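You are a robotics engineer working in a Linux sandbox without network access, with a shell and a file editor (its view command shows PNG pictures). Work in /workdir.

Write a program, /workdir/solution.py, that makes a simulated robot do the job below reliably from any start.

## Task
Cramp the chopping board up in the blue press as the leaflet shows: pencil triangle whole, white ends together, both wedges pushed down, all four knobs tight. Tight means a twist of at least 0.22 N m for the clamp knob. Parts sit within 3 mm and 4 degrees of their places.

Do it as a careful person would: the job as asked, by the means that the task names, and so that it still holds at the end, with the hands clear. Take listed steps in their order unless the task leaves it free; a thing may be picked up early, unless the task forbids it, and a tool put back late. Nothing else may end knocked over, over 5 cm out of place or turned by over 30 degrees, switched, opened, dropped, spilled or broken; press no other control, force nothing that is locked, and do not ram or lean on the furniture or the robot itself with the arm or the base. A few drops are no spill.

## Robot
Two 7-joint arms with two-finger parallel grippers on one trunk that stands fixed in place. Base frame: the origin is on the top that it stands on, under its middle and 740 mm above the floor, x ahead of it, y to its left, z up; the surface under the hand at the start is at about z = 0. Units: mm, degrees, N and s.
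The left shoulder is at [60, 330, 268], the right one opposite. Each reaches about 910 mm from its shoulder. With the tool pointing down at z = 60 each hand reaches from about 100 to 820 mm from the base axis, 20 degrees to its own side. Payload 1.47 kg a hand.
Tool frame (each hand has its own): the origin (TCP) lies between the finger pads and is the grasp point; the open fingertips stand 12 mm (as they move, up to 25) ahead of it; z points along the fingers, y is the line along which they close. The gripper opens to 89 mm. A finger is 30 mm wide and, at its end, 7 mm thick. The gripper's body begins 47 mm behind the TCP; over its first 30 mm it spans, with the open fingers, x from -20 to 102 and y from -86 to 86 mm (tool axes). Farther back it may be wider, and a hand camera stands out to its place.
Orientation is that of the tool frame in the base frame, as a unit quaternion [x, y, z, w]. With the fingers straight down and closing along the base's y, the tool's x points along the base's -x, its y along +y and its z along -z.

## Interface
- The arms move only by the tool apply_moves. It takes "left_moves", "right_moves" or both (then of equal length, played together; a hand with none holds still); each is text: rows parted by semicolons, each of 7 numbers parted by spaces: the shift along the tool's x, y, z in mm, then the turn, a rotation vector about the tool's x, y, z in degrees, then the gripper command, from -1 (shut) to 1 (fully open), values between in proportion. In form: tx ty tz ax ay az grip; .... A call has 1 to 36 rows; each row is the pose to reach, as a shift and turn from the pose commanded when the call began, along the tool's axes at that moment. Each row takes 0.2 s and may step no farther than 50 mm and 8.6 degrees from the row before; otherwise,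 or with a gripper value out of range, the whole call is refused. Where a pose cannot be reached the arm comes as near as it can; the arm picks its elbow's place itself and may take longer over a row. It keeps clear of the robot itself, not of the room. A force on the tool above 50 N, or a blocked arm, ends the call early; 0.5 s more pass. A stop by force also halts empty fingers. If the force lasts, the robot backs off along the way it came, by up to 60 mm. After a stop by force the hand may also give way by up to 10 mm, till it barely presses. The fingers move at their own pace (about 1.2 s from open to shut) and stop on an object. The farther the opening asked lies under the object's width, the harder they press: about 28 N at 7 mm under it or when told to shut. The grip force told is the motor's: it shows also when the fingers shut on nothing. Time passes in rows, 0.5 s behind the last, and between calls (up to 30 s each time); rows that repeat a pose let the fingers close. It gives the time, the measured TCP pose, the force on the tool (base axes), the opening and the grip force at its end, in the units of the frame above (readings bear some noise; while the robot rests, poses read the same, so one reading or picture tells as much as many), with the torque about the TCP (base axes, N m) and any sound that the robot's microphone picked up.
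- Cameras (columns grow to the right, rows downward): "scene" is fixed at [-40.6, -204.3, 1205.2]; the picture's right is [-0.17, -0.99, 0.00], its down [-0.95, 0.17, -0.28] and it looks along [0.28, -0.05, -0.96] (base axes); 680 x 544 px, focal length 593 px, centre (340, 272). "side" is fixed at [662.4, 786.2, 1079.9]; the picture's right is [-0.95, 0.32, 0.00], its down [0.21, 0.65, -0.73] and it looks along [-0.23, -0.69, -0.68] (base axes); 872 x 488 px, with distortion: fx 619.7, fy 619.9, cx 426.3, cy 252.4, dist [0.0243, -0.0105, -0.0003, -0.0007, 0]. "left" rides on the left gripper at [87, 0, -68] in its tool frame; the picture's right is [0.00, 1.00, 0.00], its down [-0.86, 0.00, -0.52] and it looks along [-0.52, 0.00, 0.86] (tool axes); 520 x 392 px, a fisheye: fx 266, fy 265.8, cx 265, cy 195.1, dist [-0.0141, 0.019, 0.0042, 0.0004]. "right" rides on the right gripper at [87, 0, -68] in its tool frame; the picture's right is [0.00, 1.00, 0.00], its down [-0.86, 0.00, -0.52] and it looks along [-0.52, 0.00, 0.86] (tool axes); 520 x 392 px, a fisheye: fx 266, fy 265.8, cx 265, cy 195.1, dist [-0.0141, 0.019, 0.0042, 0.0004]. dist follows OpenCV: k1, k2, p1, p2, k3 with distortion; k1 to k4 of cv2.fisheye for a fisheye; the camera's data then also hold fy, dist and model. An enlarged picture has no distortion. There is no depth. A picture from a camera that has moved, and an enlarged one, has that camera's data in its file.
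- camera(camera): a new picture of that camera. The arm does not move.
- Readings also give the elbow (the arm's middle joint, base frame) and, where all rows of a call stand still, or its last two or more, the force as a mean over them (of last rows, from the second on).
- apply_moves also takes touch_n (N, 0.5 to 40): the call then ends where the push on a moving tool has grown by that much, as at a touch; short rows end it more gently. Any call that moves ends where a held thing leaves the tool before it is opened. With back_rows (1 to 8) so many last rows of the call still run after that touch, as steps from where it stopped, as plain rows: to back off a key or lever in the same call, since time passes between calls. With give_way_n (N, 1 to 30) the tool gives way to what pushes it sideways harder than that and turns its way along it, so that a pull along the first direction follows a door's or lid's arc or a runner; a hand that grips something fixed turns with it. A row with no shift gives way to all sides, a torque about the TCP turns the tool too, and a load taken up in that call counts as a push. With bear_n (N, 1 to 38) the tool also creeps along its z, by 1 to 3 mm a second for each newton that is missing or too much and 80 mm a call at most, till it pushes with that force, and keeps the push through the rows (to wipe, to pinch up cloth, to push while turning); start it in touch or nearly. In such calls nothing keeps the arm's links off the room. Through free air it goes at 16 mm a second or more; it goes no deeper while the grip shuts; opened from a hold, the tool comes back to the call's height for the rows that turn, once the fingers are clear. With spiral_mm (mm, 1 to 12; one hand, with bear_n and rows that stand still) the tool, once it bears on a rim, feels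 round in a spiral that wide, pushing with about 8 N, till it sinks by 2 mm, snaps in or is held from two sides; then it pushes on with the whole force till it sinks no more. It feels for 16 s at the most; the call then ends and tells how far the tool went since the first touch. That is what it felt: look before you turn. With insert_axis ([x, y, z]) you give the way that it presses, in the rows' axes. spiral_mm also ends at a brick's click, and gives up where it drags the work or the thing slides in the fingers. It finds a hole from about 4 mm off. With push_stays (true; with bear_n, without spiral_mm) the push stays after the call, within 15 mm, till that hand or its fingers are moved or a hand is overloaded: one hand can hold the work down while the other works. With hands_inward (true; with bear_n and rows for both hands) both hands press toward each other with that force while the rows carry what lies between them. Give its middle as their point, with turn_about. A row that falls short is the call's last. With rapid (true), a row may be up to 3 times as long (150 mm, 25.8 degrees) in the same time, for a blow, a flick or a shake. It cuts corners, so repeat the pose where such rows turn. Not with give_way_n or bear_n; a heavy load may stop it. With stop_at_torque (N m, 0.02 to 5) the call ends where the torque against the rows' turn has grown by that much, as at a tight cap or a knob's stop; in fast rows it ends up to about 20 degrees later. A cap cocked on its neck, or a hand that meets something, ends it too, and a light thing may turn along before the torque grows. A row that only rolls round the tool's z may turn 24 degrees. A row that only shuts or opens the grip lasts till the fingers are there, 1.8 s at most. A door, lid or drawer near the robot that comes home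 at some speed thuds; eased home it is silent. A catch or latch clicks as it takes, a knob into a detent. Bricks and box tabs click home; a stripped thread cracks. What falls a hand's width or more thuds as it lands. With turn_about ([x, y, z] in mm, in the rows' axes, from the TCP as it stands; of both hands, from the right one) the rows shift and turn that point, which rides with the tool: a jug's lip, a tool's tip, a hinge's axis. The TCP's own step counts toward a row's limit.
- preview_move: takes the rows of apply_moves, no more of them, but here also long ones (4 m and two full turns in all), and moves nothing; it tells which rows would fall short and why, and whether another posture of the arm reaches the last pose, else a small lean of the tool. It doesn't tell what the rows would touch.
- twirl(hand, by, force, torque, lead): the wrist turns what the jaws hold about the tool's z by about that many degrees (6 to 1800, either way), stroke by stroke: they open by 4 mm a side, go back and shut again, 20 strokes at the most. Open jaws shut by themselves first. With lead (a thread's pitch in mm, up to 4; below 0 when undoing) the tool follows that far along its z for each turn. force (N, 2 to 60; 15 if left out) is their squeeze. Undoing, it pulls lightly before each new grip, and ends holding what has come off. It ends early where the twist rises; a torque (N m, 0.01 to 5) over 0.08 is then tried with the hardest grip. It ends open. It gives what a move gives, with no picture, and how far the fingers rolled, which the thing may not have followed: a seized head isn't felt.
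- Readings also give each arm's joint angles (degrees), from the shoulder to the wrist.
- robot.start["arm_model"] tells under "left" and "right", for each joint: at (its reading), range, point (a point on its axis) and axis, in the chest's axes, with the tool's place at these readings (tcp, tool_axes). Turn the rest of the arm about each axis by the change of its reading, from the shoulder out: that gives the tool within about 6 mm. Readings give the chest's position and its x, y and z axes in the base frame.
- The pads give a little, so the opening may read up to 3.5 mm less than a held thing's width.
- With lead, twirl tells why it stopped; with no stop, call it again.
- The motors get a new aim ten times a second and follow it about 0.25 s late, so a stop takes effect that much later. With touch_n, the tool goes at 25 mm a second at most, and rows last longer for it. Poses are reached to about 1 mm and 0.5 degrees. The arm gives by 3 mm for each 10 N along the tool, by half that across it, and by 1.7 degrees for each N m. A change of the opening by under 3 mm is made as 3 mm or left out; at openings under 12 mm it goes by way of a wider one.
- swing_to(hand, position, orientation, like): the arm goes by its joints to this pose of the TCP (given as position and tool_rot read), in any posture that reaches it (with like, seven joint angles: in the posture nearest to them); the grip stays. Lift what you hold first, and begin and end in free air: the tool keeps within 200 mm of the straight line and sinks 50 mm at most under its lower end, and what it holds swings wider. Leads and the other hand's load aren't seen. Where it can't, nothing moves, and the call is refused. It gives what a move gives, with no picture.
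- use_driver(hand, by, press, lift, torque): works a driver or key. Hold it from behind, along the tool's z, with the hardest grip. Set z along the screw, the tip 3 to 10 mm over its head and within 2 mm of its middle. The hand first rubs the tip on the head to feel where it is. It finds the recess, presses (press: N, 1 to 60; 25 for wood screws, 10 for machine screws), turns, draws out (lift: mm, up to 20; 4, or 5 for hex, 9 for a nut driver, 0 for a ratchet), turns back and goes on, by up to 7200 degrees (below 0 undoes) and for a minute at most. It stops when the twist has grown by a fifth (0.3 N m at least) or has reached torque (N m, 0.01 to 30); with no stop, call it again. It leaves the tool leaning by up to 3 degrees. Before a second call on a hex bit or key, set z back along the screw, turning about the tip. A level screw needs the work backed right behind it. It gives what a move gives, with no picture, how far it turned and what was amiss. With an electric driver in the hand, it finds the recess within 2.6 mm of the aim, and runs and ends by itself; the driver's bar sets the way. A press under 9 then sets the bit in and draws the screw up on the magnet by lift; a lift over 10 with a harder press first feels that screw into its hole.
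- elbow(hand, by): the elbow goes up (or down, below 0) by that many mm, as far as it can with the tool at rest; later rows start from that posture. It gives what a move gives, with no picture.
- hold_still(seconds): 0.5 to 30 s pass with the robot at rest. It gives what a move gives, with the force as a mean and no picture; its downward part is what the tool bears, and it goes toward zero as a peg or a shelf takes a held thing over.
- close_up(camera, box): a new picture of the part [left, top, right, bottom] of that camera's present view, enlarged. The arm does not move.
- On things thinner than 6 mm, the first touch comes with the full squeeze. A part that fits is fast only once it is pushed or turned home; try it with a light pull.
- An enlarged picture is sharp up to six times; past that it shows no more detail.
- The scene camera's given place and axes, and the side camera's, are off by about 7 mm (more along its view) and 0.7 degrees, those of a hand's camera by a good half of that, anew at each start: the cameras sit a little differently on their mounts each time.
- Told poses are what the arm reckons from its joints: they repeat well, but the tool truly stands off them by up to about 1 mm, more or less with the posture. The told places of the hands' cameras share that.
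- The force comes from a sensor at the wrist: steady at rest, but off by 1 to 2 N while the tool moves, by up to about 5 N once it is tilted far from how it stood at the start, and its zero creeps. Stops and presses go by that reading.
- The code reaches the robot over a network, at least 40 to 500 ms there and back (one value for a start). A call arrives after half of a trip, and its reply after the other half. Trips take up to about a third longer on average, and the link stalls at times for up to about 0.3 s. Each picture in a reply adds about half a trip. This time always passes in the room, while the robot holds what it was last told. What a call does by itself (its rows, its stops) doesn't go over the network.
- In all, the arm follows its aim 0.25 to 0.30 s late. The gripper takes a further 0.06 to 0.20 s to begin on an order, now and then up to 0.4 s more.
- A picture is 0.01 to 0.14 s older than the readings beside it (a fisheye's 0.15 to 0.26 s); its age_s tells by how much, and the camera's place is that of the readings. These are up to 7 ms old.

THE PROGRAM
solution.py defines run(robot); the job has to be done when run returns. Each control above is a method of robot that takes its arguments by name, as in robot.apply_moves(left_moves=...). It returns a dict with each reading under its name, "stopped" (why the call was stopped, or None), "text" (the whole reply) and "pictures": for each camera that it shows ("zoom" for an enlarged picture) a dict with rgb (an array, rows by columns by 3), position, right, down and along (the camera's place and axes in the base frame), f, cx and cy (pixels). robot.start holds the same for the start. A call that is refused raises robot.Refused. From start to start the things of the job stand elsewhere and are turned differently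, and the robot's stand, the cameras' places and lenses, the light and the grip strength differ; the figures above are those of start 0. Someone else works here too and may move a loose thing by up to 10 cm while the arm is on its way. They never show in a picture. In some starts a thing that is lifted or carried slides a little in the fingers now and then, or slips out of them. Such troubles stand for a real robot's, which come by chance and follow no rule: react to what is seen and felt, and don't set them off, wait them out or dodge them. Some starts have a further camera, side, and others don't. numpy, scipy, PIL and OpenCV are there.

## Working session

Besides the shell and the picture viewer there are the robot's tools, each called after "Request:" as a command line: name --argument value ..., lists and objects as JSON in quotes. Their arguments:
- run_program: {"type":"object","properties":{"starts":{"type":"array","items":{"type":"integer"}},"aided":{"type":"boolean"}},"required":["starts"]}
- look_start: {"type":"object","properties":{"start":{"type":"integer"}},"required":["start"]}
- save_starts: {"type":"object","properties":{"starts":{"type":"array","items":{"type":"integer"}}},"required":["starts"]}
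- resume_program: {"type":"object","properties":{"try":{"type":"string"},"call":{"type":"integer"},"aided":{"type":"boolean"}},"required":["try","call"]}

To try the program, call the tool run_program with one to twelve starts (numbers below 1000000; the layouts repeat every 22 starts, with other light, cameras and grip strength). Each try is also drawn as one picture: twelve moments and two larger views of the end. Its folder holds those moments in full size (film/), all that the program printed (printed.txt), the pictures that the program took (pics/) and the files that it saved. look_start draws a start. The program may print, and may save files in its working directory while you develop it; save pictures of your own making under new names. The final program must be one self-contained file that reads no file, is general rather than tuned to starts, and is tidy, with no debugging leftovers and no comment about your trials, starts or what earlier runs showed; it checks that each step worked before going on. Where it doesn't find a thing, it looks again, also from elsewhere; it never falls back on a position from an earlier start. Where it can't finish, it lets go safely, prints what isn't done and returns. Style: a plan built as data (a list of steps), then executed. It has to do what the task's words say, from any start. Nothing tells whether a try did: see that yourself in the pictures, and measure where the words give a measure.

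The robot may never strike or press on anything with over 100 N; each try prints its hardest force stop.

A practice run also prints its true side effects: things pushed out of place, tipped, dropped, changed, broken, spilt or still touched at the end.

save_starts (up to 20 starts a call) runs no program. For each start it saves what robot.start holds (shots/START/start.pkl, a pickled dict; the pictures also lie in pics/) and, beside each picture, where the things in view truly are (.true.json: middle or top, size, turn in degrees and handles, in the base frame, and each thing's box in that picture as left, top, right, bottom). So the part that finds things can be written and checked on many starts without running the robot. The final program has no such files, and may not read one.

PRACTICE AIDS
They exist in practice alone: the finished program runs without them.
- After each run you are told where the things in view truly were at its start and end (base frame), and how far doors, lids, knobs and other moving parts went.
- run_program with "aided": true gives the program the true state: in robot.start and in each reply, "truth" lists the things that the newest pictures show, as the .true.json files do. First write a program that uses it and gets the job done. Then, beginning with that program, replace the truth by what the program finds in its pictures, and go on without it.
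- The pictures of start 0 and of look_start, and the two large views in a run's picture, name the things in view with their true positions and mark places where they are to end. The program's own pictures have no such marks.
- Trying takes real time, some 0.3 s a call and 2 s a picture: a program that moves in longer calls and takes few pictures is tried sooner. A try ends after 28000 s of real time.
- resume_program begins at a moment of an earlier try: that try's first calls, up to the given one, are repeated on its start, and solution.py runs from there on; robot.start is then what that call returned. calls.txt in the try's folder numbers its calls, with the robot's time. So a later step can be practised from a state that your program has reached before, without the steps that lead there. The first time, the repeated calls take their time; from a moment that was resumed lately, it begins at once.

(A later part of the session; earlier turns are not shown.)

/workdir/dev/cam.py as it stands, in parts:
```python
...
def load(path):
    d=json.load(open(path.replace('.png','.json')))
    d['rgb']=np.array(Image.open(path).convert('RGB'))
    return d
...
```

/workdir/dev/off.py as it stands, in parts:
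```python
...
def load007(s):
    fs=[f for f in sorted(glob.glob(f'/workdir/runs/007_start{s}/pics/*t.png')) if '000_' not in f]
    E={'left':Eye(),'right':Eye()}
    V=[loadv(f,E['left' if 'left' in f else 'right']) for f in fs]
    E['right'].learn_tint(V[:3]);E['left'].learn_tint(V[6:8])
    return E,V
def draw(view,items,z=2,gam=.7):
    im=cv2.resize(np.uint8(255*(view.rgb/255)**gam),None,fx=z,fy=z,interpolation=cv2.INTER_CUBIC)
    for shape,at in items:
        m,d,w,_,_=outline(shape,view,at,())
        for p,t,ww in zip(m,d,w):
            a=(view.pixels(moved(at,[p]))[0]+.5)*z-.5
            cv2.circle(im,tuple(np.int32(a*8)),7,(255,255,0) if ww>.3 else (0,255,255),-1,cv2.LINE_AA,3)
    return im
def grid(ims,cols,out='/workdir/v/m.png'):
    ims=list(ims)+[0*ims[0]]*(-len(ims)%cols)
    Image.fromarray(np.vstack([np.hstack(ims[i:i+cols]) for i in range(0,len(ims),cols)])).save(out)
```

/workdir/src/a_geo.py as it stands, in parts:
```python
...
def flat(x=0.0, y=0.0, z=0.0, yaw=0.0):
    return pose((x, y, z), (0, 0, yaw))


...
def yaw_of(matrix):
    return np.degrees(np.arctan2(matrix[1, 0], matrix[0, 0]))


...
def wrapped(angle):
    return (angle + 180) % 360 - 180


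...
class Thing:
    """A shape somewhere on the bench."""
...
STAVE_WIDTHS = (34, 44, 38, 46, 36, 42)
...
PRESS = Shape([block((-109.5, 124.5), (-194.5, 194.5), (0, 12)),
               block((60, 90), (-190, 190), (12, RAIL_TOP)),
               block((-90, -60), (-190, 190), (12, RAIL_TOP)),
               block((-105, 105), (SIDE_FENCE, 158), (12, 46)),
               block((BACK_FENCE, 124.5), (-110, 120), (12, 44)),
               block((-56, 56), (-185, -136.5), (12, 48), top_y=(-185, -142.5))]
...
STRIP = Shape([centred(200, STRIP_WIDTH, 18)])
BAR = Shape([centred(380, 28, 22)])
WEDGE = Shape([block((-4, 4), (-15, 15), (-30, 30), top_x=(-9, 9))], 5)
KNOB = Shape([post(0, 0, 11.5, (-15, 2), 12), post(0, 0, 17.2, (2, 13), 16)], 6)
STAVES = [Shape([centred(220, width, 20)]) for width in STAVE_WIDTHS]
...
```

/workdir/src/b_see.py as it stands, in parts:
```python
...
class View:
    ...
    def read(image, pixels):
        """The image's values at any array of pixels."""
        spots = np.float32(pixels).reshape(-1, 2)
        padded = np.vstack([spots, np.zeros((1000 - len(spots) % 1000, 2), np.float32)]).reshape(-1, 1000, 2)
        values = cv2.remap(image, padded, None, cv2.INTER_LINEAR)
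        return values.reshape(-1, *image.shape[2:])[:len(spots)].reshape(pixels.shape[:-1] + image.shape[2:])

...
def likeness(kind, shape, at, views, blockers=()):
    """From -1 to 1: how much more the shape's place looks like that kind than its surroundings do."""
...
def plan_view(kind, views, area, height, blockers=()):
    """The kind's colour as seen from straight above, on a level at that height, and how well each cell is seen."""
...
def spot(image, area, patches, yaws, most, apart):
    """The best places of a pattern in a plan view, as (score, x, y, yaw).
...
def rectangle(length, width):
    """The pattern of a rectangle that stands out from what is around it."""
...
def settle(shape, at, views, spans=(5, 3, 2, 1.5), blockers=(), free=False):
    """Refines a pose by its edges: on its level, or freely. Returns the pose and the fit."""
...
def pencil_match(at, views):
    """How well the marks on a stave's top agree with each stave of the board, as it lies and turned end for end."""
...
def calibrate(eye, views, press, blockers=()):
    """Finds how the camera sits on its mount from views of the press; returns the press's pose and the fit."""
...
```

```bash
cd /workdir; cat dev/x_base.py dev/e5.py dev/e7.py; python3 -c "
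import json;t=json.load(open('truth.json'));print(type(t));k=list(t)[0];print(k,json.dumps(t[k])[:3000])"
```

```text
import numpy as np, pickle, time
import cv2
from scipy.spatial.transform import Rotation as Rot

def down(yaw, pitch=0.0):
    return (Rot.from_euler('z', yaw, degrees=True).as_matrix() @ np.diag([1., -1., -1.])
            @ Rot.from_euler('y', pitch, degrees=True).as_matrix())

def gripcmd(w):
    return float(np.clip(w / 89.0 * 2 - 1, -1, 1))

LOG = []
class Arm:
    def __init__(self, robot, side):
        self.robot, self.side = robot, side
        self.take(robot.start)
        self.p, self.R = self.mp.copy(), self.mR.copy()
        self.w = 89.0 if self.width > 80 else 0.0
        az = np.degrees(np.arctan2(self.p[1] - (330 if side == 'left' else -330), self.p[0] - 60))
        y = np.degrees(np.arctan2(self.R[1, 0], self.R[0, 0]))
        j7 = self.q[6] * (1 if side == 'left' else -1)
        self.yaw = y + 360 * round((az + j7 - y) / 360)
        self.pitch = 0.0
    def take(self, r):
        s = self.side
        self.r = r
        self.mp = np.array(r[s + '_position'], float)
        self.mR = Rot.from_quat(r[s + '_tool_rot']).as_matrix()
        self.f = np.array(r[s + '_force']); self.m = np.array(r[s + '_moment'])
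        self.width = r[s + '_gripper_width']; self.q = np.array(r[s + '_joint angles'])
    def show(self, tag=''):
        e = Rot.from_matrix(self.mR @ self.R.T).as_rotvec(degrees=True)
        print(f"{tag} t={self.r['time']} {self.side} p={self.mp} err={np.round(self.mp-self.p,1)} rot={np.round(e,2)} f={self.f} m={self.m} w={self.width} gf={self.r[self.side+'_grasp_force']} q={self.q} stop={self.r['stopped']} pics={list(self.r.get('pictures',{}))}")
    def send(self, poses, **kw):
        rows = []
        for p, R, w in poses:
            t = self.R.T @ (p - self.p); a = Rot.from_matrix(self.R.T @ R).as_rotvec(degrees=True)
            rows.append(' '.join('%.3f' % v for v in [*t, *a, gripcmd(w)]))
        r = self.robot.apply_moves(**{self.side + '_moves': '; '.join(rows)}, **kw)
        self.take(r)
        self.p, self.R, self.w = poses[-1]
        return r
    def go(self, p=None, yaw=None, pitch=None, w=None, step=45.0, hold=0, tag='', **kw):
        p = self.p if p is None else np.array(p, float)
        yaw = self.yaw if yaw is None else yaw
        pitch = self.pitch if pitch is None else pitch
        w = self.w if w is None else w
        n = int(max(1, np.ceil(np.linalg.norm(p - self.p) / step), np.ceil(np.hypot(yaw - self.yaw, pitch - self.pitch) / 8.0)))
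        poses = [(self.p + (p - self.p) * k / n, down(self.yaw + (yaw - self.yaw) * k / n, self.pitch + (pitch - self.pitch) * k / n), w) for k in range(1, n + 1)]
        poses += [poses[-1]] * hold
        size = 20 if abs(yaw - self.yaw) > 160 else 36
        for i in range(0, len(poses), size):
            r = self.send(poses[i:i + size], **kw)
            if r['stopped']: break
        self.yaw, self.pitch = yaw, pitch
        self.show(tag)
        if r['stopped'] or kw:
            print('   ', [l for l in r['text'].split('\n') if not l.startswith(('left_', 'right_', 'chest', 'time'))])
        if r['stopped'] or 'bear_n' in kw:
            self.p = self.mp.copy()
        return r
    def pic(self, box=None, cam=None):
        cam = cam or self.side
        r = self.robot.close_up(camera=cam, box=box) if box else self.robot.camera(camera=cam)
        return r['pictures']['zoom' if box else cam]

def project(d, P):
    q = (np.asarray(P, float) - d['position']) @ np.array([d['right'], d['down'], d['along']]).T
    if d.get('model') == 'fisheye':
        r = np.hypot(q[..., 0], q[..., 1]) + 1e-9; t = np.arctan2(r, q[..., 2]); t2 = t * t; k = d['dist']
        xy = q[..., :2] * (t * (1 + t2 * (k[0] + t2 * (k[1] + t2 * (k[2] + t2 * k[3])))) / r)[..., None]
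    else:
        xy = q[..., :2] / q[..., 2:]
    return xy * d['f'] + [d['cx'], d['cy']]
def zoom_at(A, P, half, cam=None):
    cam = cam or A.side
    d = dict(A.robot.start['pictures'][cam])
    if cam == A.side:
        d.update(position=A.mp + A.mR @ [87, 0, -68], right=A.mR @ [0, 1, 0], down=A.mR @ [-.856, 0, -.517], along=A.mR @ [-.517, 0, .856])
    u, v = project(d, P); h = half * d['f'] / np.linalg.norm(np.array(P) - d['position'])
    return A.pic([float(u - h), float(v - h), float(u + h), float(v + h)], cam)
PX,PY=264.8,-271.0
def P(u,v,z): return np.array([PX+v,PY-u,z])
def tip(w): return float(np.interp(w,[0,10,18,28,35,45,55,70,89],[24.5,25.1,25.4,25.2,24.7,23.7,22,18.8,12.5]))
def grip(A,w):
    A.send([(A.p,A.R,w)]); A.show('grip')
def pick(A,c,psi,width,tipz,off=0,extra=16,pic=True):
    d=np.array([np.cos(np.radians(psi)),np.sin(np.radians(psi))])
    x,y=np.array(c)+off*d
    A.go([x,y,170],psi,w=width+extra,hold=3)
    if pic: A.pic()
    A.go([x,y,tipz+tip(width)+25]); A.go([x,y,tipz+tip(width)],touch_n=6,step=12)
    grip(A,0)
    A.go([x,y,170],hold=2)
    if pic: A.pic()
def raw(A,p,R,w,step=20,**kw):
    rv=Rot.from_matrix(A.R.T@R).as_rotvec(degrees=True)
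    n=int(max(1,np.ceil(np.linalg.norm(p-A.p)/step),np.ceil(np.linalg.norm(rv)/8)))
    r=A.send([(A.p+(p-A.p)*k/n,A.R@Rot.from_rotvec(rv*k/n,degrees=True).as_matrix(),w) for k in range(1,n+1)],**kw)
    A.show('raw')
    if r['stopped']: A.p=A.mp.copy()
def lay(A,u0,width,tipz,off,gap):
    uc=u0+gap+width/2
    A.go(P(uc,off-1,170),0)
    A.go(P(uc,off-1,30+tipz+tip(width)+8),hold=2)
    A.go(P(uc,off-1,30+tipz+tip(width)-4),touch_n=3,step=4)
    grip(A,width+3)
    A.go(P(uc,off-1,110),hold=2);A.pic()
def shove(A,u0,width,gap,top=50):
    # closed fingers from +u side
    A.go(P(u0+gap+width+16,0,110),0,w=0,hold=3)
    A.go(P(u0+gap+width+16,0,top-10+24.5),touch_n=5,step=15)
    A.go(P(u0+width+2,0,top-10+24.5),touch_n=5,step=4)
    print('shove end u',PY-A.mp[1]-(u0+width))
    A.go(A.p+[0,-4,0]);A.go(A.p+[0,0,60],hold=2);A.pic()
def shove1(A,u0,width,gap,top=50):
    # inner face of the +u finger, tool rolled
    R=Rot.from_euler('x',12,degrees=True).as_matrix()@down(0)
    w=80;loc=np.array([0,w/2,tip(w)])
    at=lambda u,z:P(u,0,z)-R@loc
    raw(A,at(u0+gap+width+2.5,75),R,w)
    grip(A,w);A.pic()
    raw(A,at(u0+gap+width+2.5,top-6),R,w,step=8,touch_n=5)
    raw(A,at(u0+width-4,top-6),R,w,step=4,touch_n=5)
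    print('shove1 end u',PY-(A.mp+A.mR@loc)[1]-(u0+width))
    raw(A,A.p+[0,-2,0],R,w);raw(A,A.p+[0,0,50],R,w);raw(A,A.p,down(0),w);A.go(hold=2);A.pic()
def run(robot):
    L, R = Arm(robot, 'left'), Arm(robot, 'right')
    L.go([300,400,330])
    R.go([330,-620,330],-90)
    pick(R,(437,-165),-109,16,5,10)
    lay(R,-142,16,5,10,15);shove(R,-142,16,15,48)
    u=-126
    for k,(c,psi,w) in enumerate([((238,-575),-166,34),((241,-19),176,44),((214,-490.5),-4,38),((247,131),0,46),((265,-664),-177,36),((259,49),-1,42)]):
        pick(R,c,psi,w,8,20,extra=16 if w!=38 else 5)
        lay(R,u,w,8,20,14)
        (shove if k<2 else shove1)(R,u,w,14)
        u+=w
    pick(R,(441,-428),-71,16,11,10)
    R.go(P(126,10,170),0);R.go(P(126,10,30+11+25.4+20),hold=2);R.pic()
    R.go(P(126,10,30+11+25.4+7),touch_n=3,step=4)
    grip(R,19)
    R.go(P(126,10,110),hold=2);R.pic()
    shove1(R,114,16,1,48)
    R.go(P(0,0,250),0,20,hold=3);R.pic()
    for (c,psi),v in zip([((589,13),21),((327,264),20)],(34,-34)):
        R.go(R.p+[0,0,1e-3],pitch=0)
        pick(R,c,psi,30,42)
        R.go(P(100,v,220),-90,-4.76)
        ax=R.R[:,2];bot=lambda u,z:P(u,v,z)-ax*(42+25.1)
        R.go(bot(137.5,62),hold=3);R.pic();R.pic([165,130,365,330])
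        R.go(bot(134.2,22),touch_n=6,step=4);R.pic()
        grip(R,44);R.go(R.p-ax*70,hold=2);R.pic()
    for v in (34,-34,34,-34):
        R.go(P(139,v,140),-90,0,w=0,hold=3)
        R.go(P(139,v,90),touch_n=3,step=8)
        R.go(hold=14,bear_n=30)
        R.go(R.p+[0,0,30])
    R.go(P(40,0,200),-90,0,w=89,hold=3);R.pic()
    print('\n'*3000)
PX,PY=264.8,-271.0
def P(u,v,z): return np.array([PX+v,PY-u,z])
def tip(w): return float(np.interp(w,[0,10,18,28,35,45,55,70,89],[24.5,25.1,25.4,25.2,24.7,23.7,22,18.8,12.5]))
def grip(A,w):
    A.send([(A.p,A.R,w)]); A.show('grip')
def pick(A,c,psi,width,tipz,off=0,extra=16,pic=True):
    d=np.array([np.cos(np.radians(psi)),np.sin(np.radians(psi))])
    x,y=np.array(c)+off*d
    A.go([x,y,170],psi,w=width+extra,hold=3)
    if pic: A.pic()
    A.go([x,y,tipz+tip(width)+25]); A.go([x,y,tipz+tip(width)],touch_n=6,step=12)
    grip(A,0)
    A.go([x,y,170],hold=2)
    if pic: A.pic()
def raw(A,p,R,w,step=20,**kw):
    rv=Rot.from_matrix(A.R.T@R).as_rotvec(degrees=True)
    n=int(max(1,np.ceil(np.linalg.norm(p-A.p)/step),np.ceil(np.linalg.norm(rv)/8)))
    r=A.send([(A.p+(p-A.p)*k/n,A.R@Rot.from_rotvec(rv*k/n,degrees=True).as_matrix(),w) for k in range(1,n+1)],**kw)
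    A.show('raw')
    if r['stopped']: A.p=A.mp.copy()
def lay(A,u0,width,tipz,off,gap):
    uc=u0+gap+width/2
    A.go(P(uc,off-1,170),0)
    A.go(P(uc,off-1,30+tipz+tip(width)+8),hold=2)
    A.go(P(uc,off-1,30+tipz+tip(width)-4),touch_n=3,step=4)
    grip(A,width+3)
    A.go(P(uc,off-1,110),hold=2);A.pic()
def shove(A,u0,width,gap,top=50):
    # closed fingers from +u side
    A.go(P(u0+gap+width+16,0,110),0,w=0,hold=3)
    A.go(P(u0+gap+width+16,0,top-10+24.5),touch_n=5,step=15)
    A.go(P(u0+width+2,0,top-10+24.5),touch_n=5,step=4)
    print('shove end u',PY-A.mp[1]-(u0+width))
    A.go(A.p+[0,-4,0]);A.go(A.p+[0,0,60],hold=2);A.pic()
def shove1(A,u0,width,gap,top=50):
    # inner face of the +u finger, tool rolled
    R=Rot.from_euler('x',12,degrees=True).as_matrix()@down(0)
    w=80;loc=np.array([0,w/2,tip(w)])
    at=lambda u,z:P(u,0,z)-R@loc
    raw(A,at(u0+gap+width+2.5,75),R,w)
    grip(A,w);A.pic()
    raw(A,at(u0+gap+width+2.5,top-6),R,w,step=8,touch_n=5)
    raw(A,at(u0+width-4,top-6),R,w,step=4,touch_n=5)
    print('shove1 end u',PY-(A.mp+A.mR@loc)[1]-(u0+width))
    raw(A,A.p+[0,-2,0],R,w);raw(A,A.p+[0,0,50],R,w);raw(A,A.p,down(0),w);A.go(hold=2);A.pic()

_send=Arm.send
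def send(self,poses,**kw):
    r=_send(self,poses,**kw);self.p=self.mp.copy();self.R=self.mR.copy();return r
Arm.send=send
def roll(A,deg,step,w,**kw):
    n=int(np.ceil(abs(deg)/step))
    r=A.robot.apply_moves(right_moves='; '.join(f'0 0 0 0 0 {deg*k/n:.2f} {gripcmd(w):.3f}' for k in range(1,n+1)),**kw)
    A.take(r);A.p=A.mp.copy();A.R=A.mR.copy();A.w=w
    y=np.degrees(np.arctan2(A.mR[1,0],A.mR[0,0]));A.yaw=y+360*round((A.yaw-deg-y)/360)
    print('roll',deg,'t',r['time'],'yaw',round(A.yaw,1),A.mp,A.f,A.m,A.width,r['stopped'],[l for l in r['text'].split('\n') if not l.startswith(('left_', 'right_', 'chest', 'time','right joints','stopped'))])
    return r
def run(robot):
    L, R = Arm(robot, 'left'), Arm(robot, 'right')
    R.go([300,-620,300],-60)
    pick(R,(485,-821),6,28,8,pic=False)
    R.go(P(0,75,170),-90);R.go(P(0,75,123),hold=3)
    R.go(P(0,75,75),touch_n=3,step=4)
    grip(R,40);R.go(R.p+[0,0,100],hold=2)
    for c,(u,v),dx in zip([(425,-747),(531,-565)],[(172,75),(-172,75)],(0,2.5)):
        pick(R,c,-45,35,17,pic=False)
        R.go(P(u,v+dx,170),90);R.go(P(u,v+dx,82+17+24.7+6),hold=3)
        R.go(P(u,v+dx,82+17+24.7-10),touch_n=3,step=3);R.pic([165,130,365,330])
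        if dx: R.go(hold=2,bear_n=8,spiral_mm=4);R.pic([165,130,365,330])
        R.go(hold=3,bear_n=4)
        for k in range(14):
            for j in range(3):
                r=roll(R,72,8 if k==0 else 24,0,stop_at_torque=.08,**(dict(bear_n=4) if k==0 else {}))
                if r['stopped']: break
            if r['stopped']:
                for j in range(20):
                    roll(R,3,1.5,0)
                    if abs(R.m[2])>.36: break
                break
            grip(R,45);roll(R,-216,24,45);R.go(R.p-[0,0,.75],hold=0);grip(R,0)
        grip(R,45);R.go(R.p+[0,0,60],hold=2);R.pic()
    print('\n'*3000)
<class 'dict'>
0 [{"name": "marked stave", "centre": [238.0, -575.0, 10.0], "size": [34.0, 220.0, 20.0], "yaw": 104.0, "tilt": 0, "foot_top_z": [0.0, 20.0], "box": [-35, -29, 54, 99]}, {"name": "marked stave", "centre": [241.0, -19.0, 10.0], "size": [44.0, 220.0, 20.0], "yaw": 86.0, "tilt": 0, "foot_top_z": [0.0, 20.0], "box": [245, -98, 293, 35]}, {"name": "marked stave", "centre": [214.0, -490.0, 10.0], "size": [38.0, 220.0, 20.0], "yaw": -94.0, "tilt": 0, "foot_top_z": [0.0, 20.0], "box": [-32, -79, 89, 87]}, {"name": "marked stave", "centre": [247.0, 131.0, 10.0], "size": [46.0, 220.0, 20.0], "yaw": -90.0, "tilt": 0, "foot_top_z": [0.0, 20.0], "box": [320, -93, 422, 55]}, {"name": "marked stave", "centre": [265.0, -664.0, 10.0], "size": [36.0, 220.0, 20.0], "yaw": 93.0, "tilt": 0, "foot_top_z": [0.0, 20.0], "box": [-37, 19, 17, 111]}, {"name": "marked stave", "centre": [259.0, 49.0, 10.0], "size": [42.0, 220.0, 20.0], "yaw": -91.0, "tilt": 0, "foot_top_z": [0.0, 20.0], "box": [284, -89, 353, 51]}, {"name": "green packing strip", "centre": [437.0, -165.0, 9.0], "size": [16.0, 200.0, 18.0], "yaw": -19.0, "tilt": 0, "foot_top_z": [0.0, 18.0], "box": [115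, 64, 237, 123]}, {"name": "clamping bar", "centre": [297.0, 191.0, 11.0], "size": [380.0, 28.0, 22.0], "yaw": -2.0, "tilt": 0, "foot_top_z": [0.0, 22.0], "box": [329, -109, 483, 136]}, {"name": "red wedge", "centre": [589.0, 13.0, 30.0], "size": [18.0, 30.0, 60.0], "yaw": 21.0, "tilt": 0, "foot_top_z": [0.0, 60.0], "box": [275, 167, 296, 195]}, {"name": "green packing strip", "centre": [441.0, -428.0, 9.0], "size": [16.0, 200.0, 18.0], "yaw": 19.0, "tilt": 0, "foot_top_z": [0.0, 18.0], "box": [28, 83, 95, 138]}, {"name": "clamping bar", "centre": [485.0, -821.0, 11.0], "size": [380.0, 28.0, 22.0], "yaw": -174.0, "tilt": 0, "foot_top_z": [0.0, 22.0], "box": [-44, 93, 14, 211]}, {"name": "red wedge", "centre": [327.0, 264.0, 30.0], "size": [18.0, 30.0, 60.0], "yaw": -160.0, "tilt": 0, "foot_top_z": [0.0, 60.0], "box": [419, 23, 461, 53]}, {"name": "clamp knob", "centre": [425.0, -747.0, 15.0], "size": [35.0, 35.0, 30.0], "yaw": 9.0, "tilt": 0, "foot_top_z": [0.0, 30.0], "box": [-33, 117, -16, 137]}, {"name": "clamp knob", "centre": [531.0, -565.0, 15.0], "size": [35.0, 35.0, 30.0], "yaw": 93.0, "tilt": 0, "foot_top_z": [0.0, 30.0], "box": [19, 151, 35, 169]}, {"name": "clamp knob", "centre": [556.0, -679.0, 15.0], "size": [35.0, 35.0, 30.0], "yaw": -150.0, "tilt": 0, "foot_top_z": [0.0, 30.0], "box": [-2, 164, 12, 180]}, {"name": "clamp knob", "centre": [426.0, 126.0, 15.0], "size": [35.0, 35.0, 30.0], "yaw": -119.0, "tilt": 0, "foot_top_z": [0.0, 30.0], "box": [344, 73, 371, 98]}]
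```

View /workdir/start0/pics/000_scene.png

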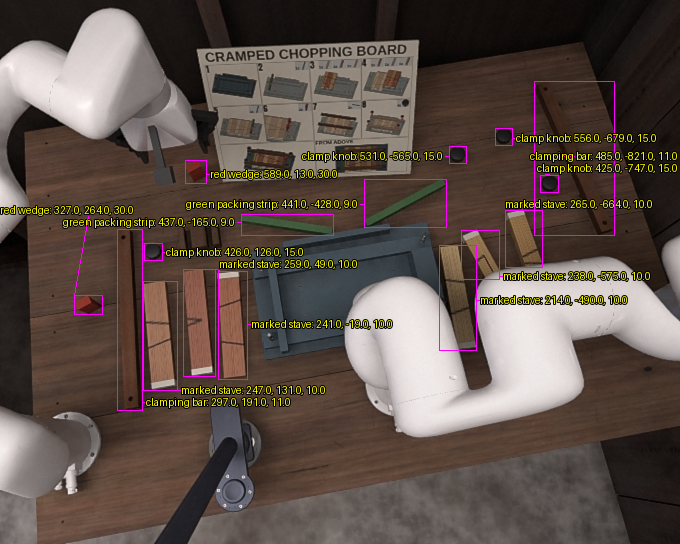

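```bash
cd /workdir; ls v | head -50; ls runs; ls runs/001*/pics runs/002*/pics | head -60; cat dev/e4.py
```

```text
a.png
b.png
c.png
m.png
m2.png
p0.png
p1.png
p2.png
p3.png
p4.png
p5.png
p6.png
p7.png
p8.png
r0.png
r1.png
r2.png
r3.png
r4.png
002_start0
003_start16
004_start0
005_start0
006_start0
007_start0
007_start11
007_start12
007_start15
007_start16
007_start3
007_start4
007_start7
008_start0
009_start0
010_start0
011_start0
012_start0
runs/002_start0/pics:
000_left.json
000_left.png
000_right.json
000_right.png
000_scene.json
000_scene.png
000_side.json
000_side.png
001_zoom.json
001_zoom.png
002_zoom.json
002_zoom.png
003_zoom.json
003_zoom.png
004_zoom.json
004_zoom.png
005_zoom.json
005_zoom.png
006_zoom.json
006_zoom.png
007_zoom.json
007_zoom.png
def cam_at(A,c,yaw,pitch):
    A.go(np.array(c)-down(yaw,pitch)@[87,0,-68],yaw,pitch,hold=3)
    return A.pic()
def run(robot):
    L, R = Arm(robot, 'left'), Arm(robot, 'right')
    L.go([380,200,330])
    R.go([330,-620,330],-90)
    for y in(-730,-480,-230): cam_at(R,[400,y,430],0,25)
    for p,yaw,pitch in [([280,-270,200],0,10),([320,-170,150],90,0),([320,-370,150],-90,0)]:
        R.go(p,yaw,pitch,hold=3);R.pic()
    R.go([300,-620,300],-60,0)
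    L.go([380,200,330],-90)
    for y in(260,20): cam_at(L,[400,y,430],0,25)
    for p,yaw,pitch in [([250,-200,170],0,0),([270,-280,150],-90,0),([310,-200,170],-180,0)]:
        L.go(p,yaw,pitch,hold=3);L.pic()
    print('\n'*3000)ls: cannot access 'runs/001*/pics': No such file or directory
```

```bash
cd /workdir; python3 -c "
from PIL import Image;import glob
for f in sorted(glob.glob('runs/002_start0/pics/*zoom.png')): print(f,Image.open(f).size)"; cat mont.py; python3 mont.py v/m.png 3 0.8 runs/002_start0/pics/00[1-6]_zoom.png; ls -la v/m.png
```

```text
runs/002_start0/pics/001_zoom.png (680, 544)
runs/002_start0/pics/002_zoom.png (680, 544)
runs/002_start0/pics/003_zoom.png (680, 544)
runs/002_start0/pics/004_zoom.png (680, 544)
runs/002_start0/pics/005_zoom.png (680, 544)
runs/002_start0/pics/006_zoom.png (680, 544)
runs/002_start0/pics/007_zoom.png (520, 520)
import sys
from PIL import Image, ImageDraw
def mont(files,out,cols=2,scale=1.0,labels=None):
    ims=[Image.open(f).convert('RGB') for f in files]
    ims=[i.resize((int(i.width*scale),int(i.height*scale)),Image.LANCZOS) for i in ims]
    w=max(i.width for i in ims);h=max(i.height for i in ims)
    rows=(len(ims)+cols-1)//cols
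    M=Image.new('RGB',(w*cols,h*rows))
    d=ImageDraw.Draw(M)
    for k,i in enumerate(ims):
        M.paste(i,((k%cols)*w,(k//cols)*h))
        d.text(((k%cols)*w+3,(k//cols)*h+3),labels[k] if labels else files[k][-40:],fill=(255,255,0))
    M.save(out)
if __name__=='__main__':
    mont(sys.argv[4:],sys.argv[1],int(sys.argv[2]),float(sys.argv[3]))
-rw-r--r-- 1 agent agent 1780585 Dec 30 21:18 v/m.png
```

View /workdir/v/m.png

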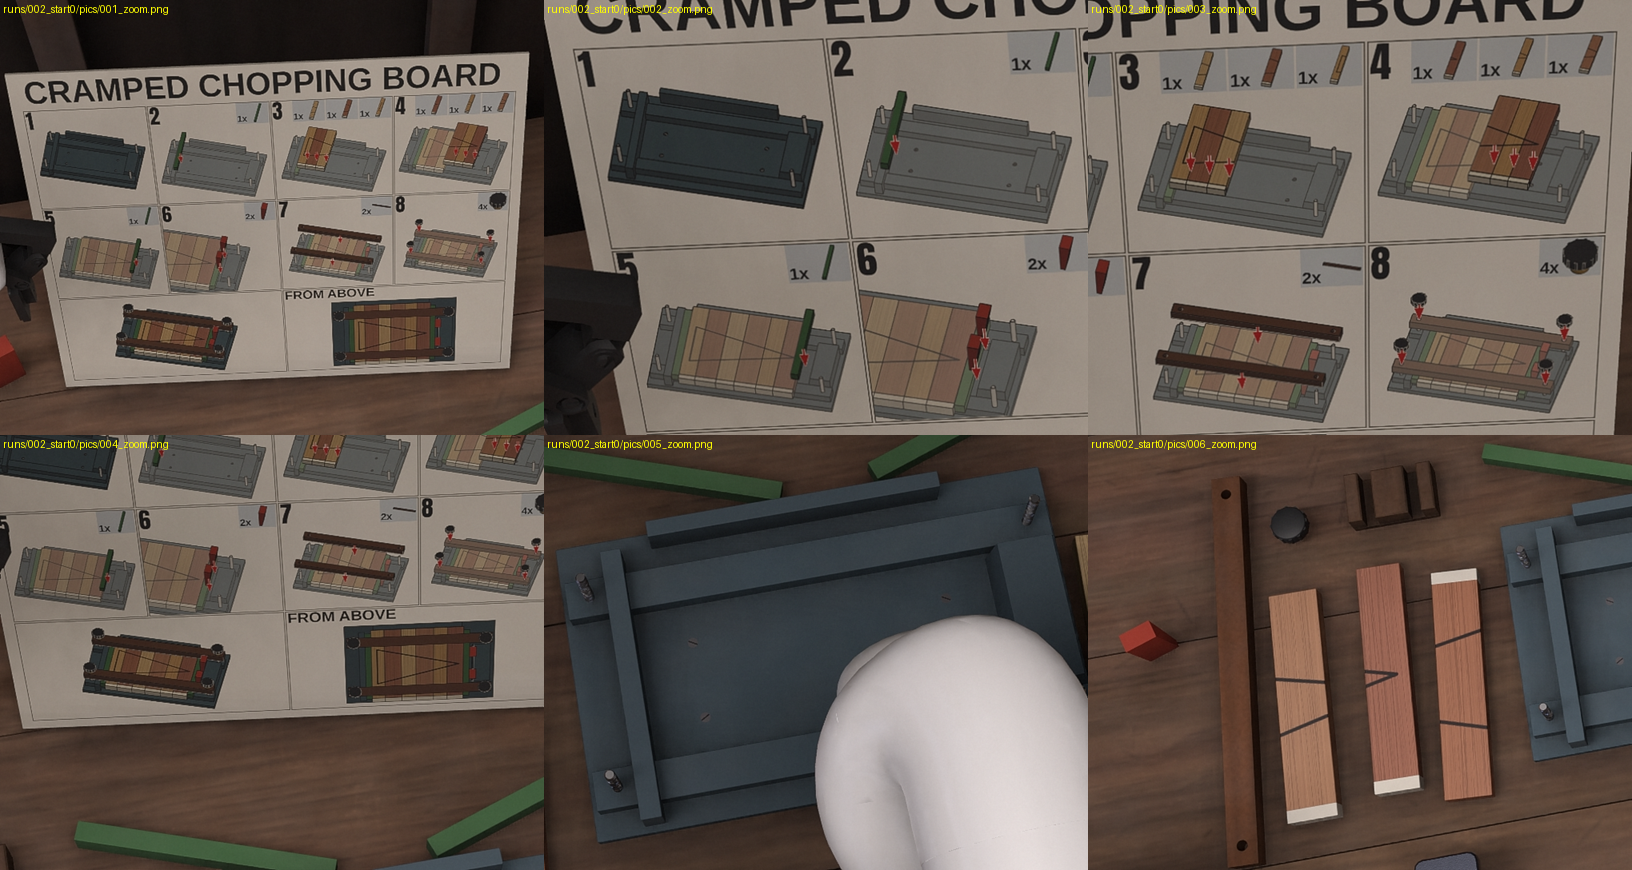

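```bash
cd /workdir; cat > dev/t2.py <<'EOF'
exec(open('/workdir/dev/off.py').read())
TR=json.load(open('/workdir/truth.json'))
A=((0,800),(-1000,500))
for s in (0,3,4,7,11,12,15,16):
    E,V=load007(s);S=V[:3]+V[6:8]
    t=time.time()
    sc,x,y,yaw=spot(plan_view('press',S,A,20),A,rectangle(234,389),np.arange(-30,31,2),1,(100,100))[0]
    P=flat(x-7.5,y,0,yaw)
    P1,f=settle(PRESS,P,V[:3],(9,7,5,3,2))
    print(s,round(sc,2),x,y,yaw,'->',P1[:2,3],round(yaw_of(P1),2),round(f.support,2),round(time.time()-t,1))
    for h,vs in (('right',V[:6]),('left',V[6:])):
        t=time.time()
        P2,f=calibrate(E[h],vs,P1)
        print('   ',h,P2[:2,3],round(yaw_of(P2),2),f.values[3:],round(f.support,2),round(time.time()-t,1))
    if s==0: grid([draw(v,[(PRESS,P2)],z=1.5) for v in V[3:6]+V[8:11]],3)
EOF
python3 dev/t2.py
```

```text
0 0.9 277.5 -272.5 0 -> [ 267.04 -269.99] -0.35 0.63 0.7
    right [ 264.69 -270.88] -0.03 [ 3.85  1.7  -1.96  0.04 -0.41 -0.49] 0.9 0.3
    left [ 264.9 -270.7] 0.02 [ 0.24  2.71 -0.35 -0.   -0.47  0.16] 0.91 0.2
3 0.9 320.0 -270.0 0 -> [ 310.18 -271.54] -0.01 0.82 0.6
    right [ 315.64 -269.06] 0.01 [-1.25 -4.45 -3.83  0.12 -0.07 -0.01] 0.89 0.3
    left [ 314.46 -269.55] 0.07 [-1.71 -0.38  2.88  0.32 -0.18 -0.04] 0.92 0.2
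4 0.87 320.0 -267.5 0 -> [ 310.5  -270.91] -0.05 0.85 0.5
    right [ 314.57 -268.95] 0.09 [-2.23 -3.12 -3.47  0.2   0.13 -0.18] 0.91 0.2
    left [ 313.61 -270.95] -0.09 [ 3.27 -2.56 -2.16  0.24 -0.04 -0.05] 0.9 0.2
7 0.9 327.5 -262.5 0 -> [ 316.47 -262.83] -0.07 0.87 0.5
    right [ 315.71 -268.96] 0.02 [ 5.03  0.87 -1.48  0.04  0.18 -0.13] 0.92 0.2
    left [ 314.15 -269.5 ] -0.0 [ 2.8   1.06 -3.19  0.04  0.12  0.05] 0.89 0.2
11 0.91 270.0 -270.0 0 -> [ 260.54 -268.86] -0.1 0.77 0.5
    right [ 265.31 -269.13] 0.0 [-0.28 -3.2   5.29  0.22 -0.19 -0.11] 0.9 0.2
    left [ 264.15 -269.84] -0.03 [-0.02  0.43 -2.36  0.32 -0.28 -0.34] 0.9 0.2
12 0.9 325.0 -270.0 0 -> [ 314.19 -271.13] 0.31 0.81 0.6
    right [ 313.6  -269.11] 0.15 [-3.35  0.81  1.83  0.    0.08  0.27] 0.93 0.3
    left [ 313.76 -270.25] -0.04 [ 2.05 -0.13  1.5   0.01 -0.4   0.06] 0.92 0.2
15 0.89 322.5 -220.0 2 -> [ 309.45 -220.79] 0.51 0.56 0.6
    right [ 314.16 -217.86] 0.17 [ 0.39 -3.58 -8.3  -0.09  0.09  0.49] 0.88 0.2
    left [ 314.71 -220.14] 0.07 [-3.29 -1.01 -2.39  0.02  0.04 -0.23] 0.9 0.2
16 0.83 325.0 -222.5 0 -> [ 315.11 -228.16] -0.06 0.69 0.6
    right [ 315.15 -220.52] 0.06 [-5.07 -2.74 -4.47 -0.36 -0.11 -0.14] 0.9 0.3
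    left [ 315.46 -219.19] 0.04 [-2.66  0.24 -2.85 -0.2   0.14  0.  ] 0.89 0.2
```

View /workdir/v/m.png

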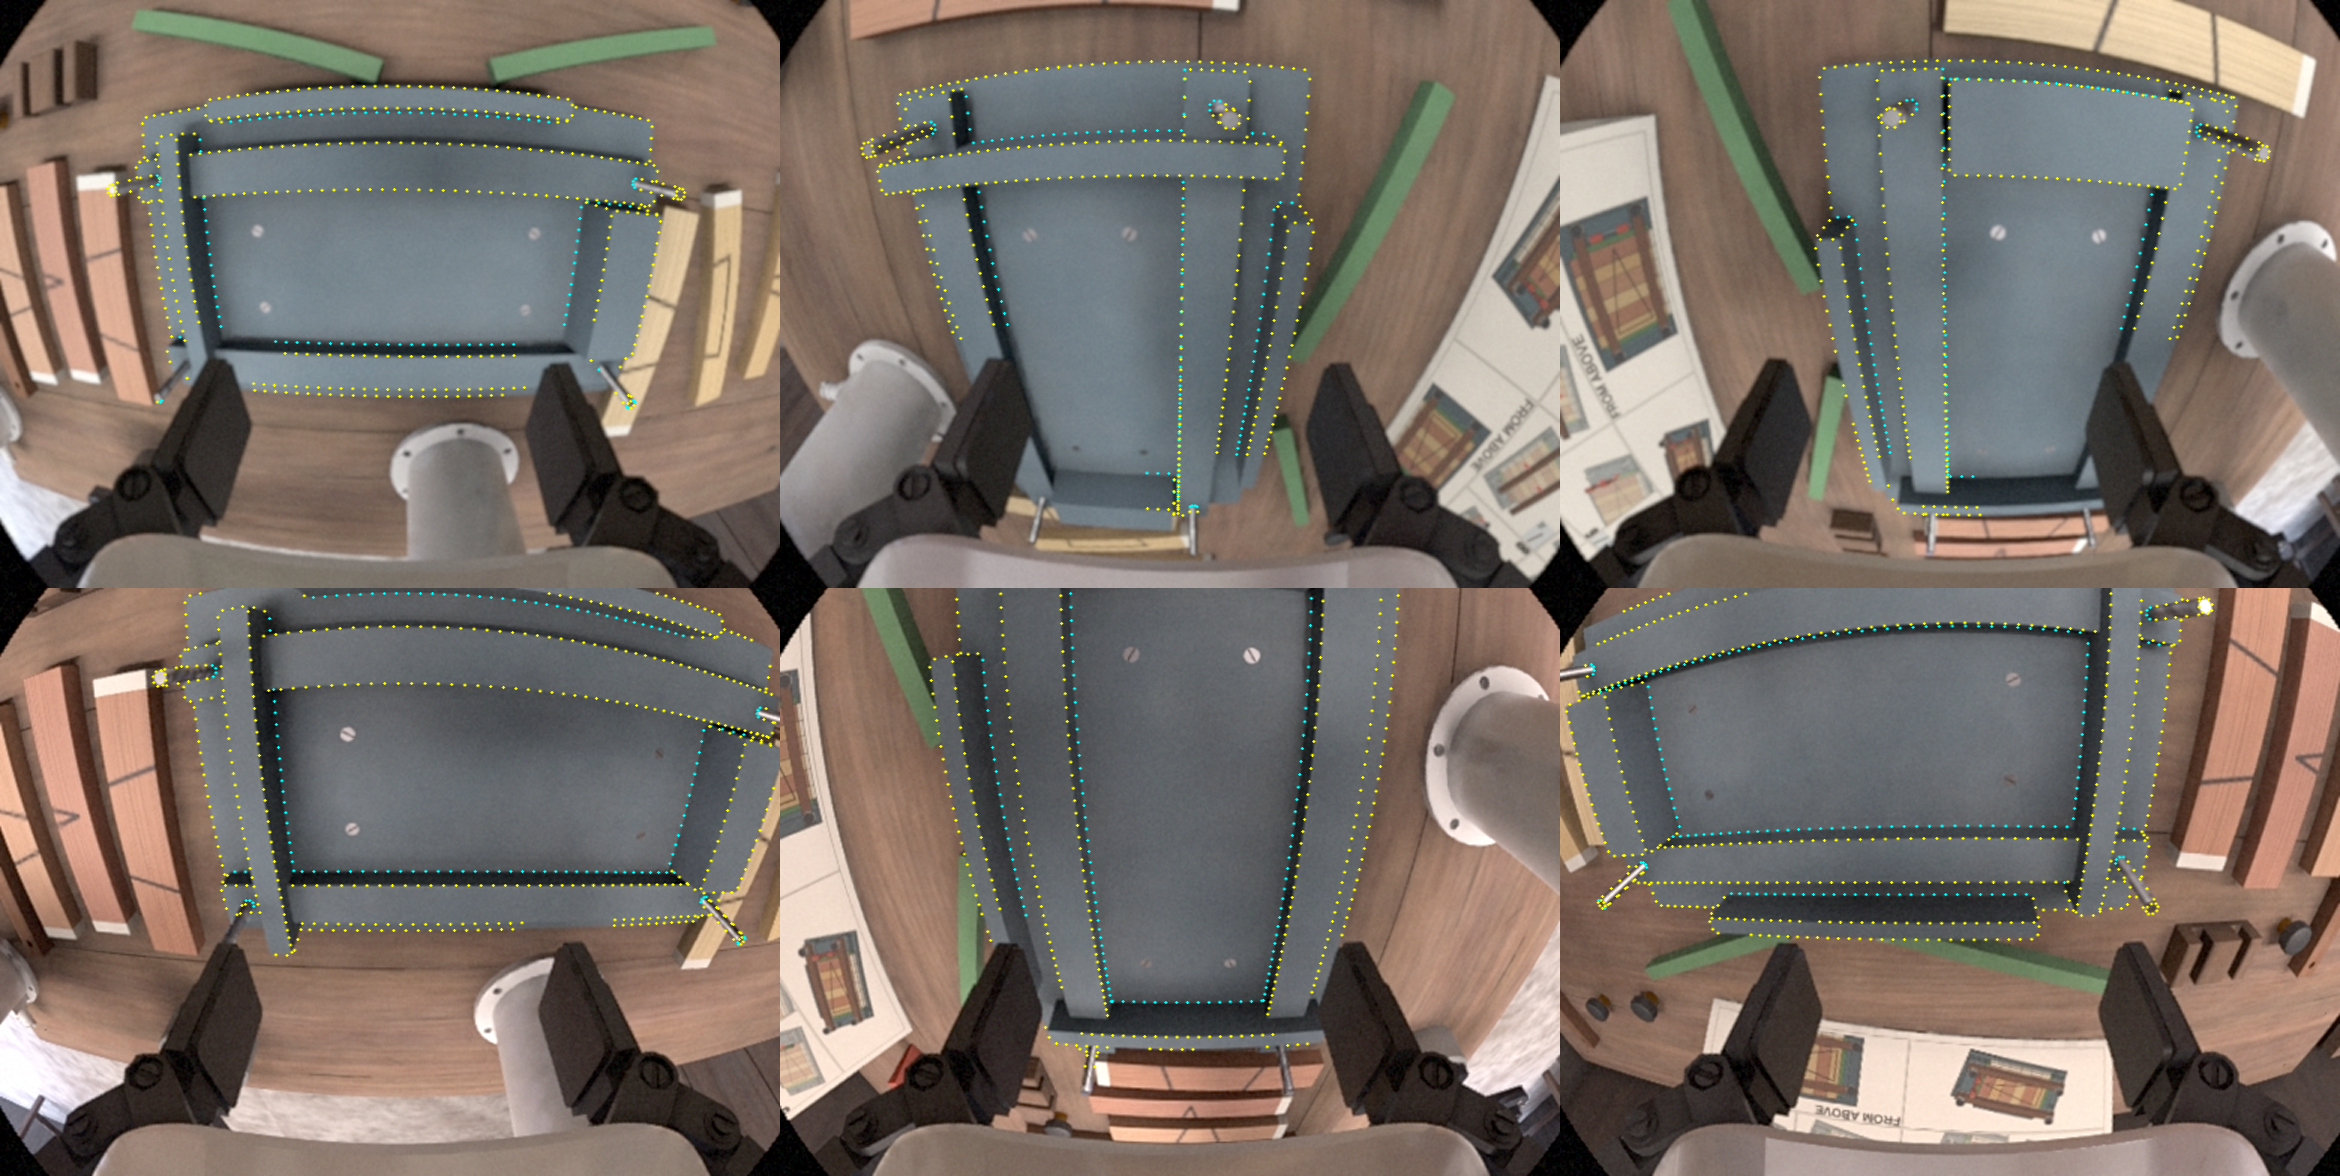

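```bash
cd /workdir; cat > dev/t3.py <<'EOF'
exec(open('/workdir/dev/off.py').read())
TR=json.load(open('/workdir/truth.json'))
A=((0,800),(-1000,500))
NM={'stave':'marked stave','strip':'green packing strip','bar':'clamping bar','wedge':'red wedge','knob':'clamp knob'}
for s in map(int,sys.argv[1:]):
    E,V=load007(s);S=V[:3]+V[6:8]
    sc,x,y,yaw=spot(plan_view('press',S,A,20),A,rectangle(234,389),np.arange(-30,31,2),1,(100,100))[0]
    P=flat(x-7.5,y,0,yaw)
    P1,f=settle(PRESS,P,V[:3],(9,7,5,3,2))
    for h,vs in (('right',V[:6]),('left',V[6:])): P2,f=calibrate(E[h],vs,P1)
    press=Thing('press','press',PRESS,P2)
    print('START',s)
    for kind,shape,h,L,W,n in (('stave',STAVES[2],20,220,40,8),('strip',STRIP,12,200,19,4),('bar',BAR,18,380,28,4),('wedge',WEDGE,40,28,34,4),('knob',KNOB,26,32,32,7)):
        t=time.time()
        img=plan_view(kind,S,A,h,[press])
        c=spot(img,A,rectangle(L,W),np.arange(0,180,3 if L>100 else 180),n,(L*.6 if L>100 else 35,W*.8 if L>100 else 35))
        T=[q for q in TR[str(s)] if q['name']==NM[kind]]
        for sc,x,y,yaw in c:
            best=None
            for dy in ((0,45,90,135) if kind=='wedge' else (0,)):
              for sh in (STAVES if kind=='stave' else [shape]):
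                at,f=settle(sh,flat(x,y,sh.corners[:,2].min()*-1,yaw+dy),S,blockers=[press])
                lk=likeness(kind,sh,at,S,[press]) or 0
                if best is None or f.support+lk>best[0]: best=(f.support+lk,at,f,lk,sh)
            _,at,f,lk,sh=best
            q=min(T,key=lambda q:norm(at[:2,3]-q['centre'][:2]))
            e=at[:2,3]-q['centre'][:2];ey=wrapped(yaw_of(at)-q['yaw']-(90 if kind in('stave','strip') else 0))
            ex=''
            if kind=='stave':
                pm=pencil_match(at,S);k,w=np.unravel_index(pm.argmax(),pm.shape)
                ex=f'W{sh.size[1]:.0f} pm{STAVE_WIDTHS[k]} true{q["size"][0]:.0f} dir{"ok" if (abs(ey)<90)==(w==0) else "BAD"} {np.sort(pm.ravel())[::-1][:3]}'
            print(f'  {kind} spot{sc:.2f} like{lk:.2f} sup{f.support:.2f} seen{f.seen:.2f}',at[:2,3].round(),*( ('err',e.round(1),round(wrapped(2*ey)/2,1) if kind!='knob' else '') if norm(e)<30 else ('FALSE',)),ex)
        print('  t',round(time.time()-t,1))
EOF
python3 dev/t3.py 0 12
```

```text
START 0
  stave spot0.90 like0.92 sup0.98 seen1.00 [259.  48.] err [-0.4 -0.7] -0.3 W42 pm42 true42 dirok [1.14 0.51 0.3 ]
  stave spot0.90 like0.96 sup0.96 seen1.00 [ 213. -491.] err [-0.5 -1.2] 0.3 W38 pm38 true38 dirok [1.16 0.41 0.29]
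  stave spot0.89 like0.99 sup0.92 seen1.00 [ 265. -664.] err [-0.1  0.1] 0.1 W36 pm36 true36 dirok [1.18 0.44 0.29]
  stave spot0.89 like0.97 sup0.97 seen0.98 [241. -20.] err [ 0.4 -0.6] 0.4 W44 pm44 true44 dirok [1.17 0.38 0.25]
  stave spot0.88 like0.96 sup0.95 seen0.88 [ 238. -576.] err [-0.1 -1.2] 0.1 W34 pm34 true34 dirok [1.16 0.25 0.24]
  stave spot0.82 like0.95 sup0.91 seen0.94 [247. 130.] err [-0.  -0.7] -0.3 W46 pm46 true46 dirok [1.18 0.4  0.21]
  stave spot0.58 like0.62 sup0.43 seen0.75 [187. 413.] FALSE W42 pm46 true46 dirBAD [0.29 0.26 0.25]
  stave spot0.44 like0.15 sup0.40 seen0.43 [ 758. -502.] FALSE W34 pm42 true36 dirBAD [ 0.04  0.02 -0.01]
  t 4.1
  strip spot0.87 like0.98 sup0.94 seen1.00 [ 437. -166.] err [ 0.2 -0.5] -0.5 
  strip spot0.86 like0.99 sup0.94 seen1.00 [ 440. -429.] err [-0.6 -0.8] 0.1 
  strip spot0.29 like0.32 sup0.32 seen1.00 [ 414. -323.] FALSE 
  strip spot0.28 like0.50 sup0.57 seen0.76 [ 395. -280.] FALSE 
  t 2.5
  bar spot0.80 like0.97 sup0.91 seen1.00 [ 485. -822.] err [ 0.1 -1.3] -0.5 
  bar spot0.75 like0.95 sup0.86 seen0.89 [298. 190.] err [ 0.7 -0.8] 0.1 
  bar spot0.23 like0.42 sup0.38 seen0.84 [ 256. -844.] FALSE 
  bar spot0.21 like0.71 sup0.67 seen0.60 [ 707. -801.] FALSE 
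  t 2.4
  wedge spot0.63 like0.96 sup0.95 seen1.00 [328. 264.] err [ 0.9 -0.1] -3.2 
  wedge spot0.62 like0.97 sup0.94 seen1.00 [589.  12.] err [ 0. -1.] 2.0 
  wedge spot0.02 like0.02 sup0.45 seen1.00 [469. 171.] FALSE 
  wedge spot0.02 like0.03 sup0.45 seen1.00 [531. 388.] FALSE 
  t 2.0
  knob spot0.74 like0.92 sup0.75 seen1.00 [426. 125.] err [-0.3 -0.6]  
  knob spot0.72 like0.91 sup0.86 seen1.00 [ 530. -566.] err [-0.7 -1.1]  
  knob spot0.72 like0.89 sup0.86 seen1.00 [ 556. -679.] err [-0.4 -0.4]  
  knob spot0.70 like0.89 sup0.77 seen1.00 [ 424. -748.] err [-0.6 -0.9]  
  knob spot0.44 like0.54 sup0.37 seen1.00 [303. 414.] FALSE 
  knob spot0.40 like0.26 sup0.42 seen1.00 [312. 467.] FALSE 
  knob spot0.30 like0.27 sup0.40 seen1.00 [ 570. -183.] FALSE 
  t 1.9
START 12
  stave spot0.95 like0.83 sup0.96 seen1.00 [314.  55.] err [-1.5  0.2] -0.1 W42 pm42 true42 dirok [1.15 0.49 0.32]
  stave spot0.93 like0.97 sup0.92 seen1.00 [ 203. -503.] err [-1.   0.7] 0.3 W38 pm38 true38 dirok [1.17 0.38 0.25]
  stave spot0.90 like0.90 sup0.99 seen1.00 [285.  -8.] err [-1.1  0.3] 0.3 W44 pm44 true44 dirok [1.17 0.38 0.22]
  stave spot0.88 like0.97 sup0.92 seen1.00 [ 298. -653.] err [-0.1  1.5] 0.1 W36 pm36 true36 dirok [1.17 0.39 0.29]
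  stave spot0.84 like0.88 sup0.88 seen0.91 [232. 118.] err [-1.6  0.6] -0.1 W46 pm46 true46 dirok [1.19 0.4  0.21]
  stave spot0.76 like0.89 sup0.97 seen1.00 [ 489. -843.] err [0.  2.1] 0.0 W34 pm34 true34 dirok [1.09 0.26 0.24]
  stave spot0.49 like0.60 sup0.45 seen0.84 [208. 412.] FALSE W36 pm44 true46 dirBAD [0.36 0.23 0.14]
  stave spot0.41 like0.51 sup0.58 seen1.00 [ 573. -132.] FALSE W34 pm42 true44 dirBAD [0.34 0.27 0.25]
  t 3.7
  strip spot0.89 like0.99 sup0.96 seen1.00 [ 449. -537.] err [-1.2  1.7] -0.0 
  strip spot0.86 like0.97 sup0.98 seen1.00 [412. -65.] err [-1.1  0.4] 0.2 
  strip spot0.26 like0.34 sup0.51 seen1.00 [537. -69.] FALSE 
  strip spot0.26 like0.36 sup0.53 seen1.00 [ 466. -416.] FALSE 
  t 2.4
  bar spot0.76 like0.96 sup0.89 seen1.00 [ 328. -722.] err [-0.2  1. ] -0.3 
  bar spot0.75 like0.97 sup0.90 seen0.80 [262. 206.] err [-1.9  0.1] 0.3 
  bar spot0.23 like0.60 sup0.57 seen0.64 [ 101. -718.] FALSE 
  bar spot0.23 like0.39 sup0.41 seen1.00 [480. 226.] FALSE 
  t 2.3
  wedge spot0.51 like0.98 sup0.95 seen1.00 [574. 138.] err [-1.4 -0.5] -0.5 
  wedge spot0.48 like0.97 sup0.89 seen1.00 [500. 290.] err [-0.4  0.1] -1.7 
  wedge spot0.06 like0.03 sup0.69 seen0.55 [ 752. -334.] FALSE 
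  wedge spot0.02 like0.01 sup0.37 seen1.00 [438. 206.] FALSE 
  t 1.9
  knob spot0.77 like0.90 sup0.88 seen1.00 [ 564. -508.] err [-1.2  1.7]  
  knob spot0.76 like0.85 sup0.82 seen1.00 [ 674. -507.] err [-1.7  1.6]  
  knob spot0.75 like0.84 sup0.84 seen1.00 [ 461. -382.] err [-0.2  1.1]  
  knob spot0.75 like0.94 sup0.86 seen1.00 [495. 145.] err [-0.3 -0.2]  
  knob spot0.44 like0.55 sup0.36 seen1.00 [328. 411.] FALSE 
  knob spot0.41 like0.28 sup0.43 seen1.00 [329. 468.] FALSE 
  knob spot0.36 like0.02 sup0.35 seen1.00 [ 165. -936.] FALSE 
  t 1.7
```

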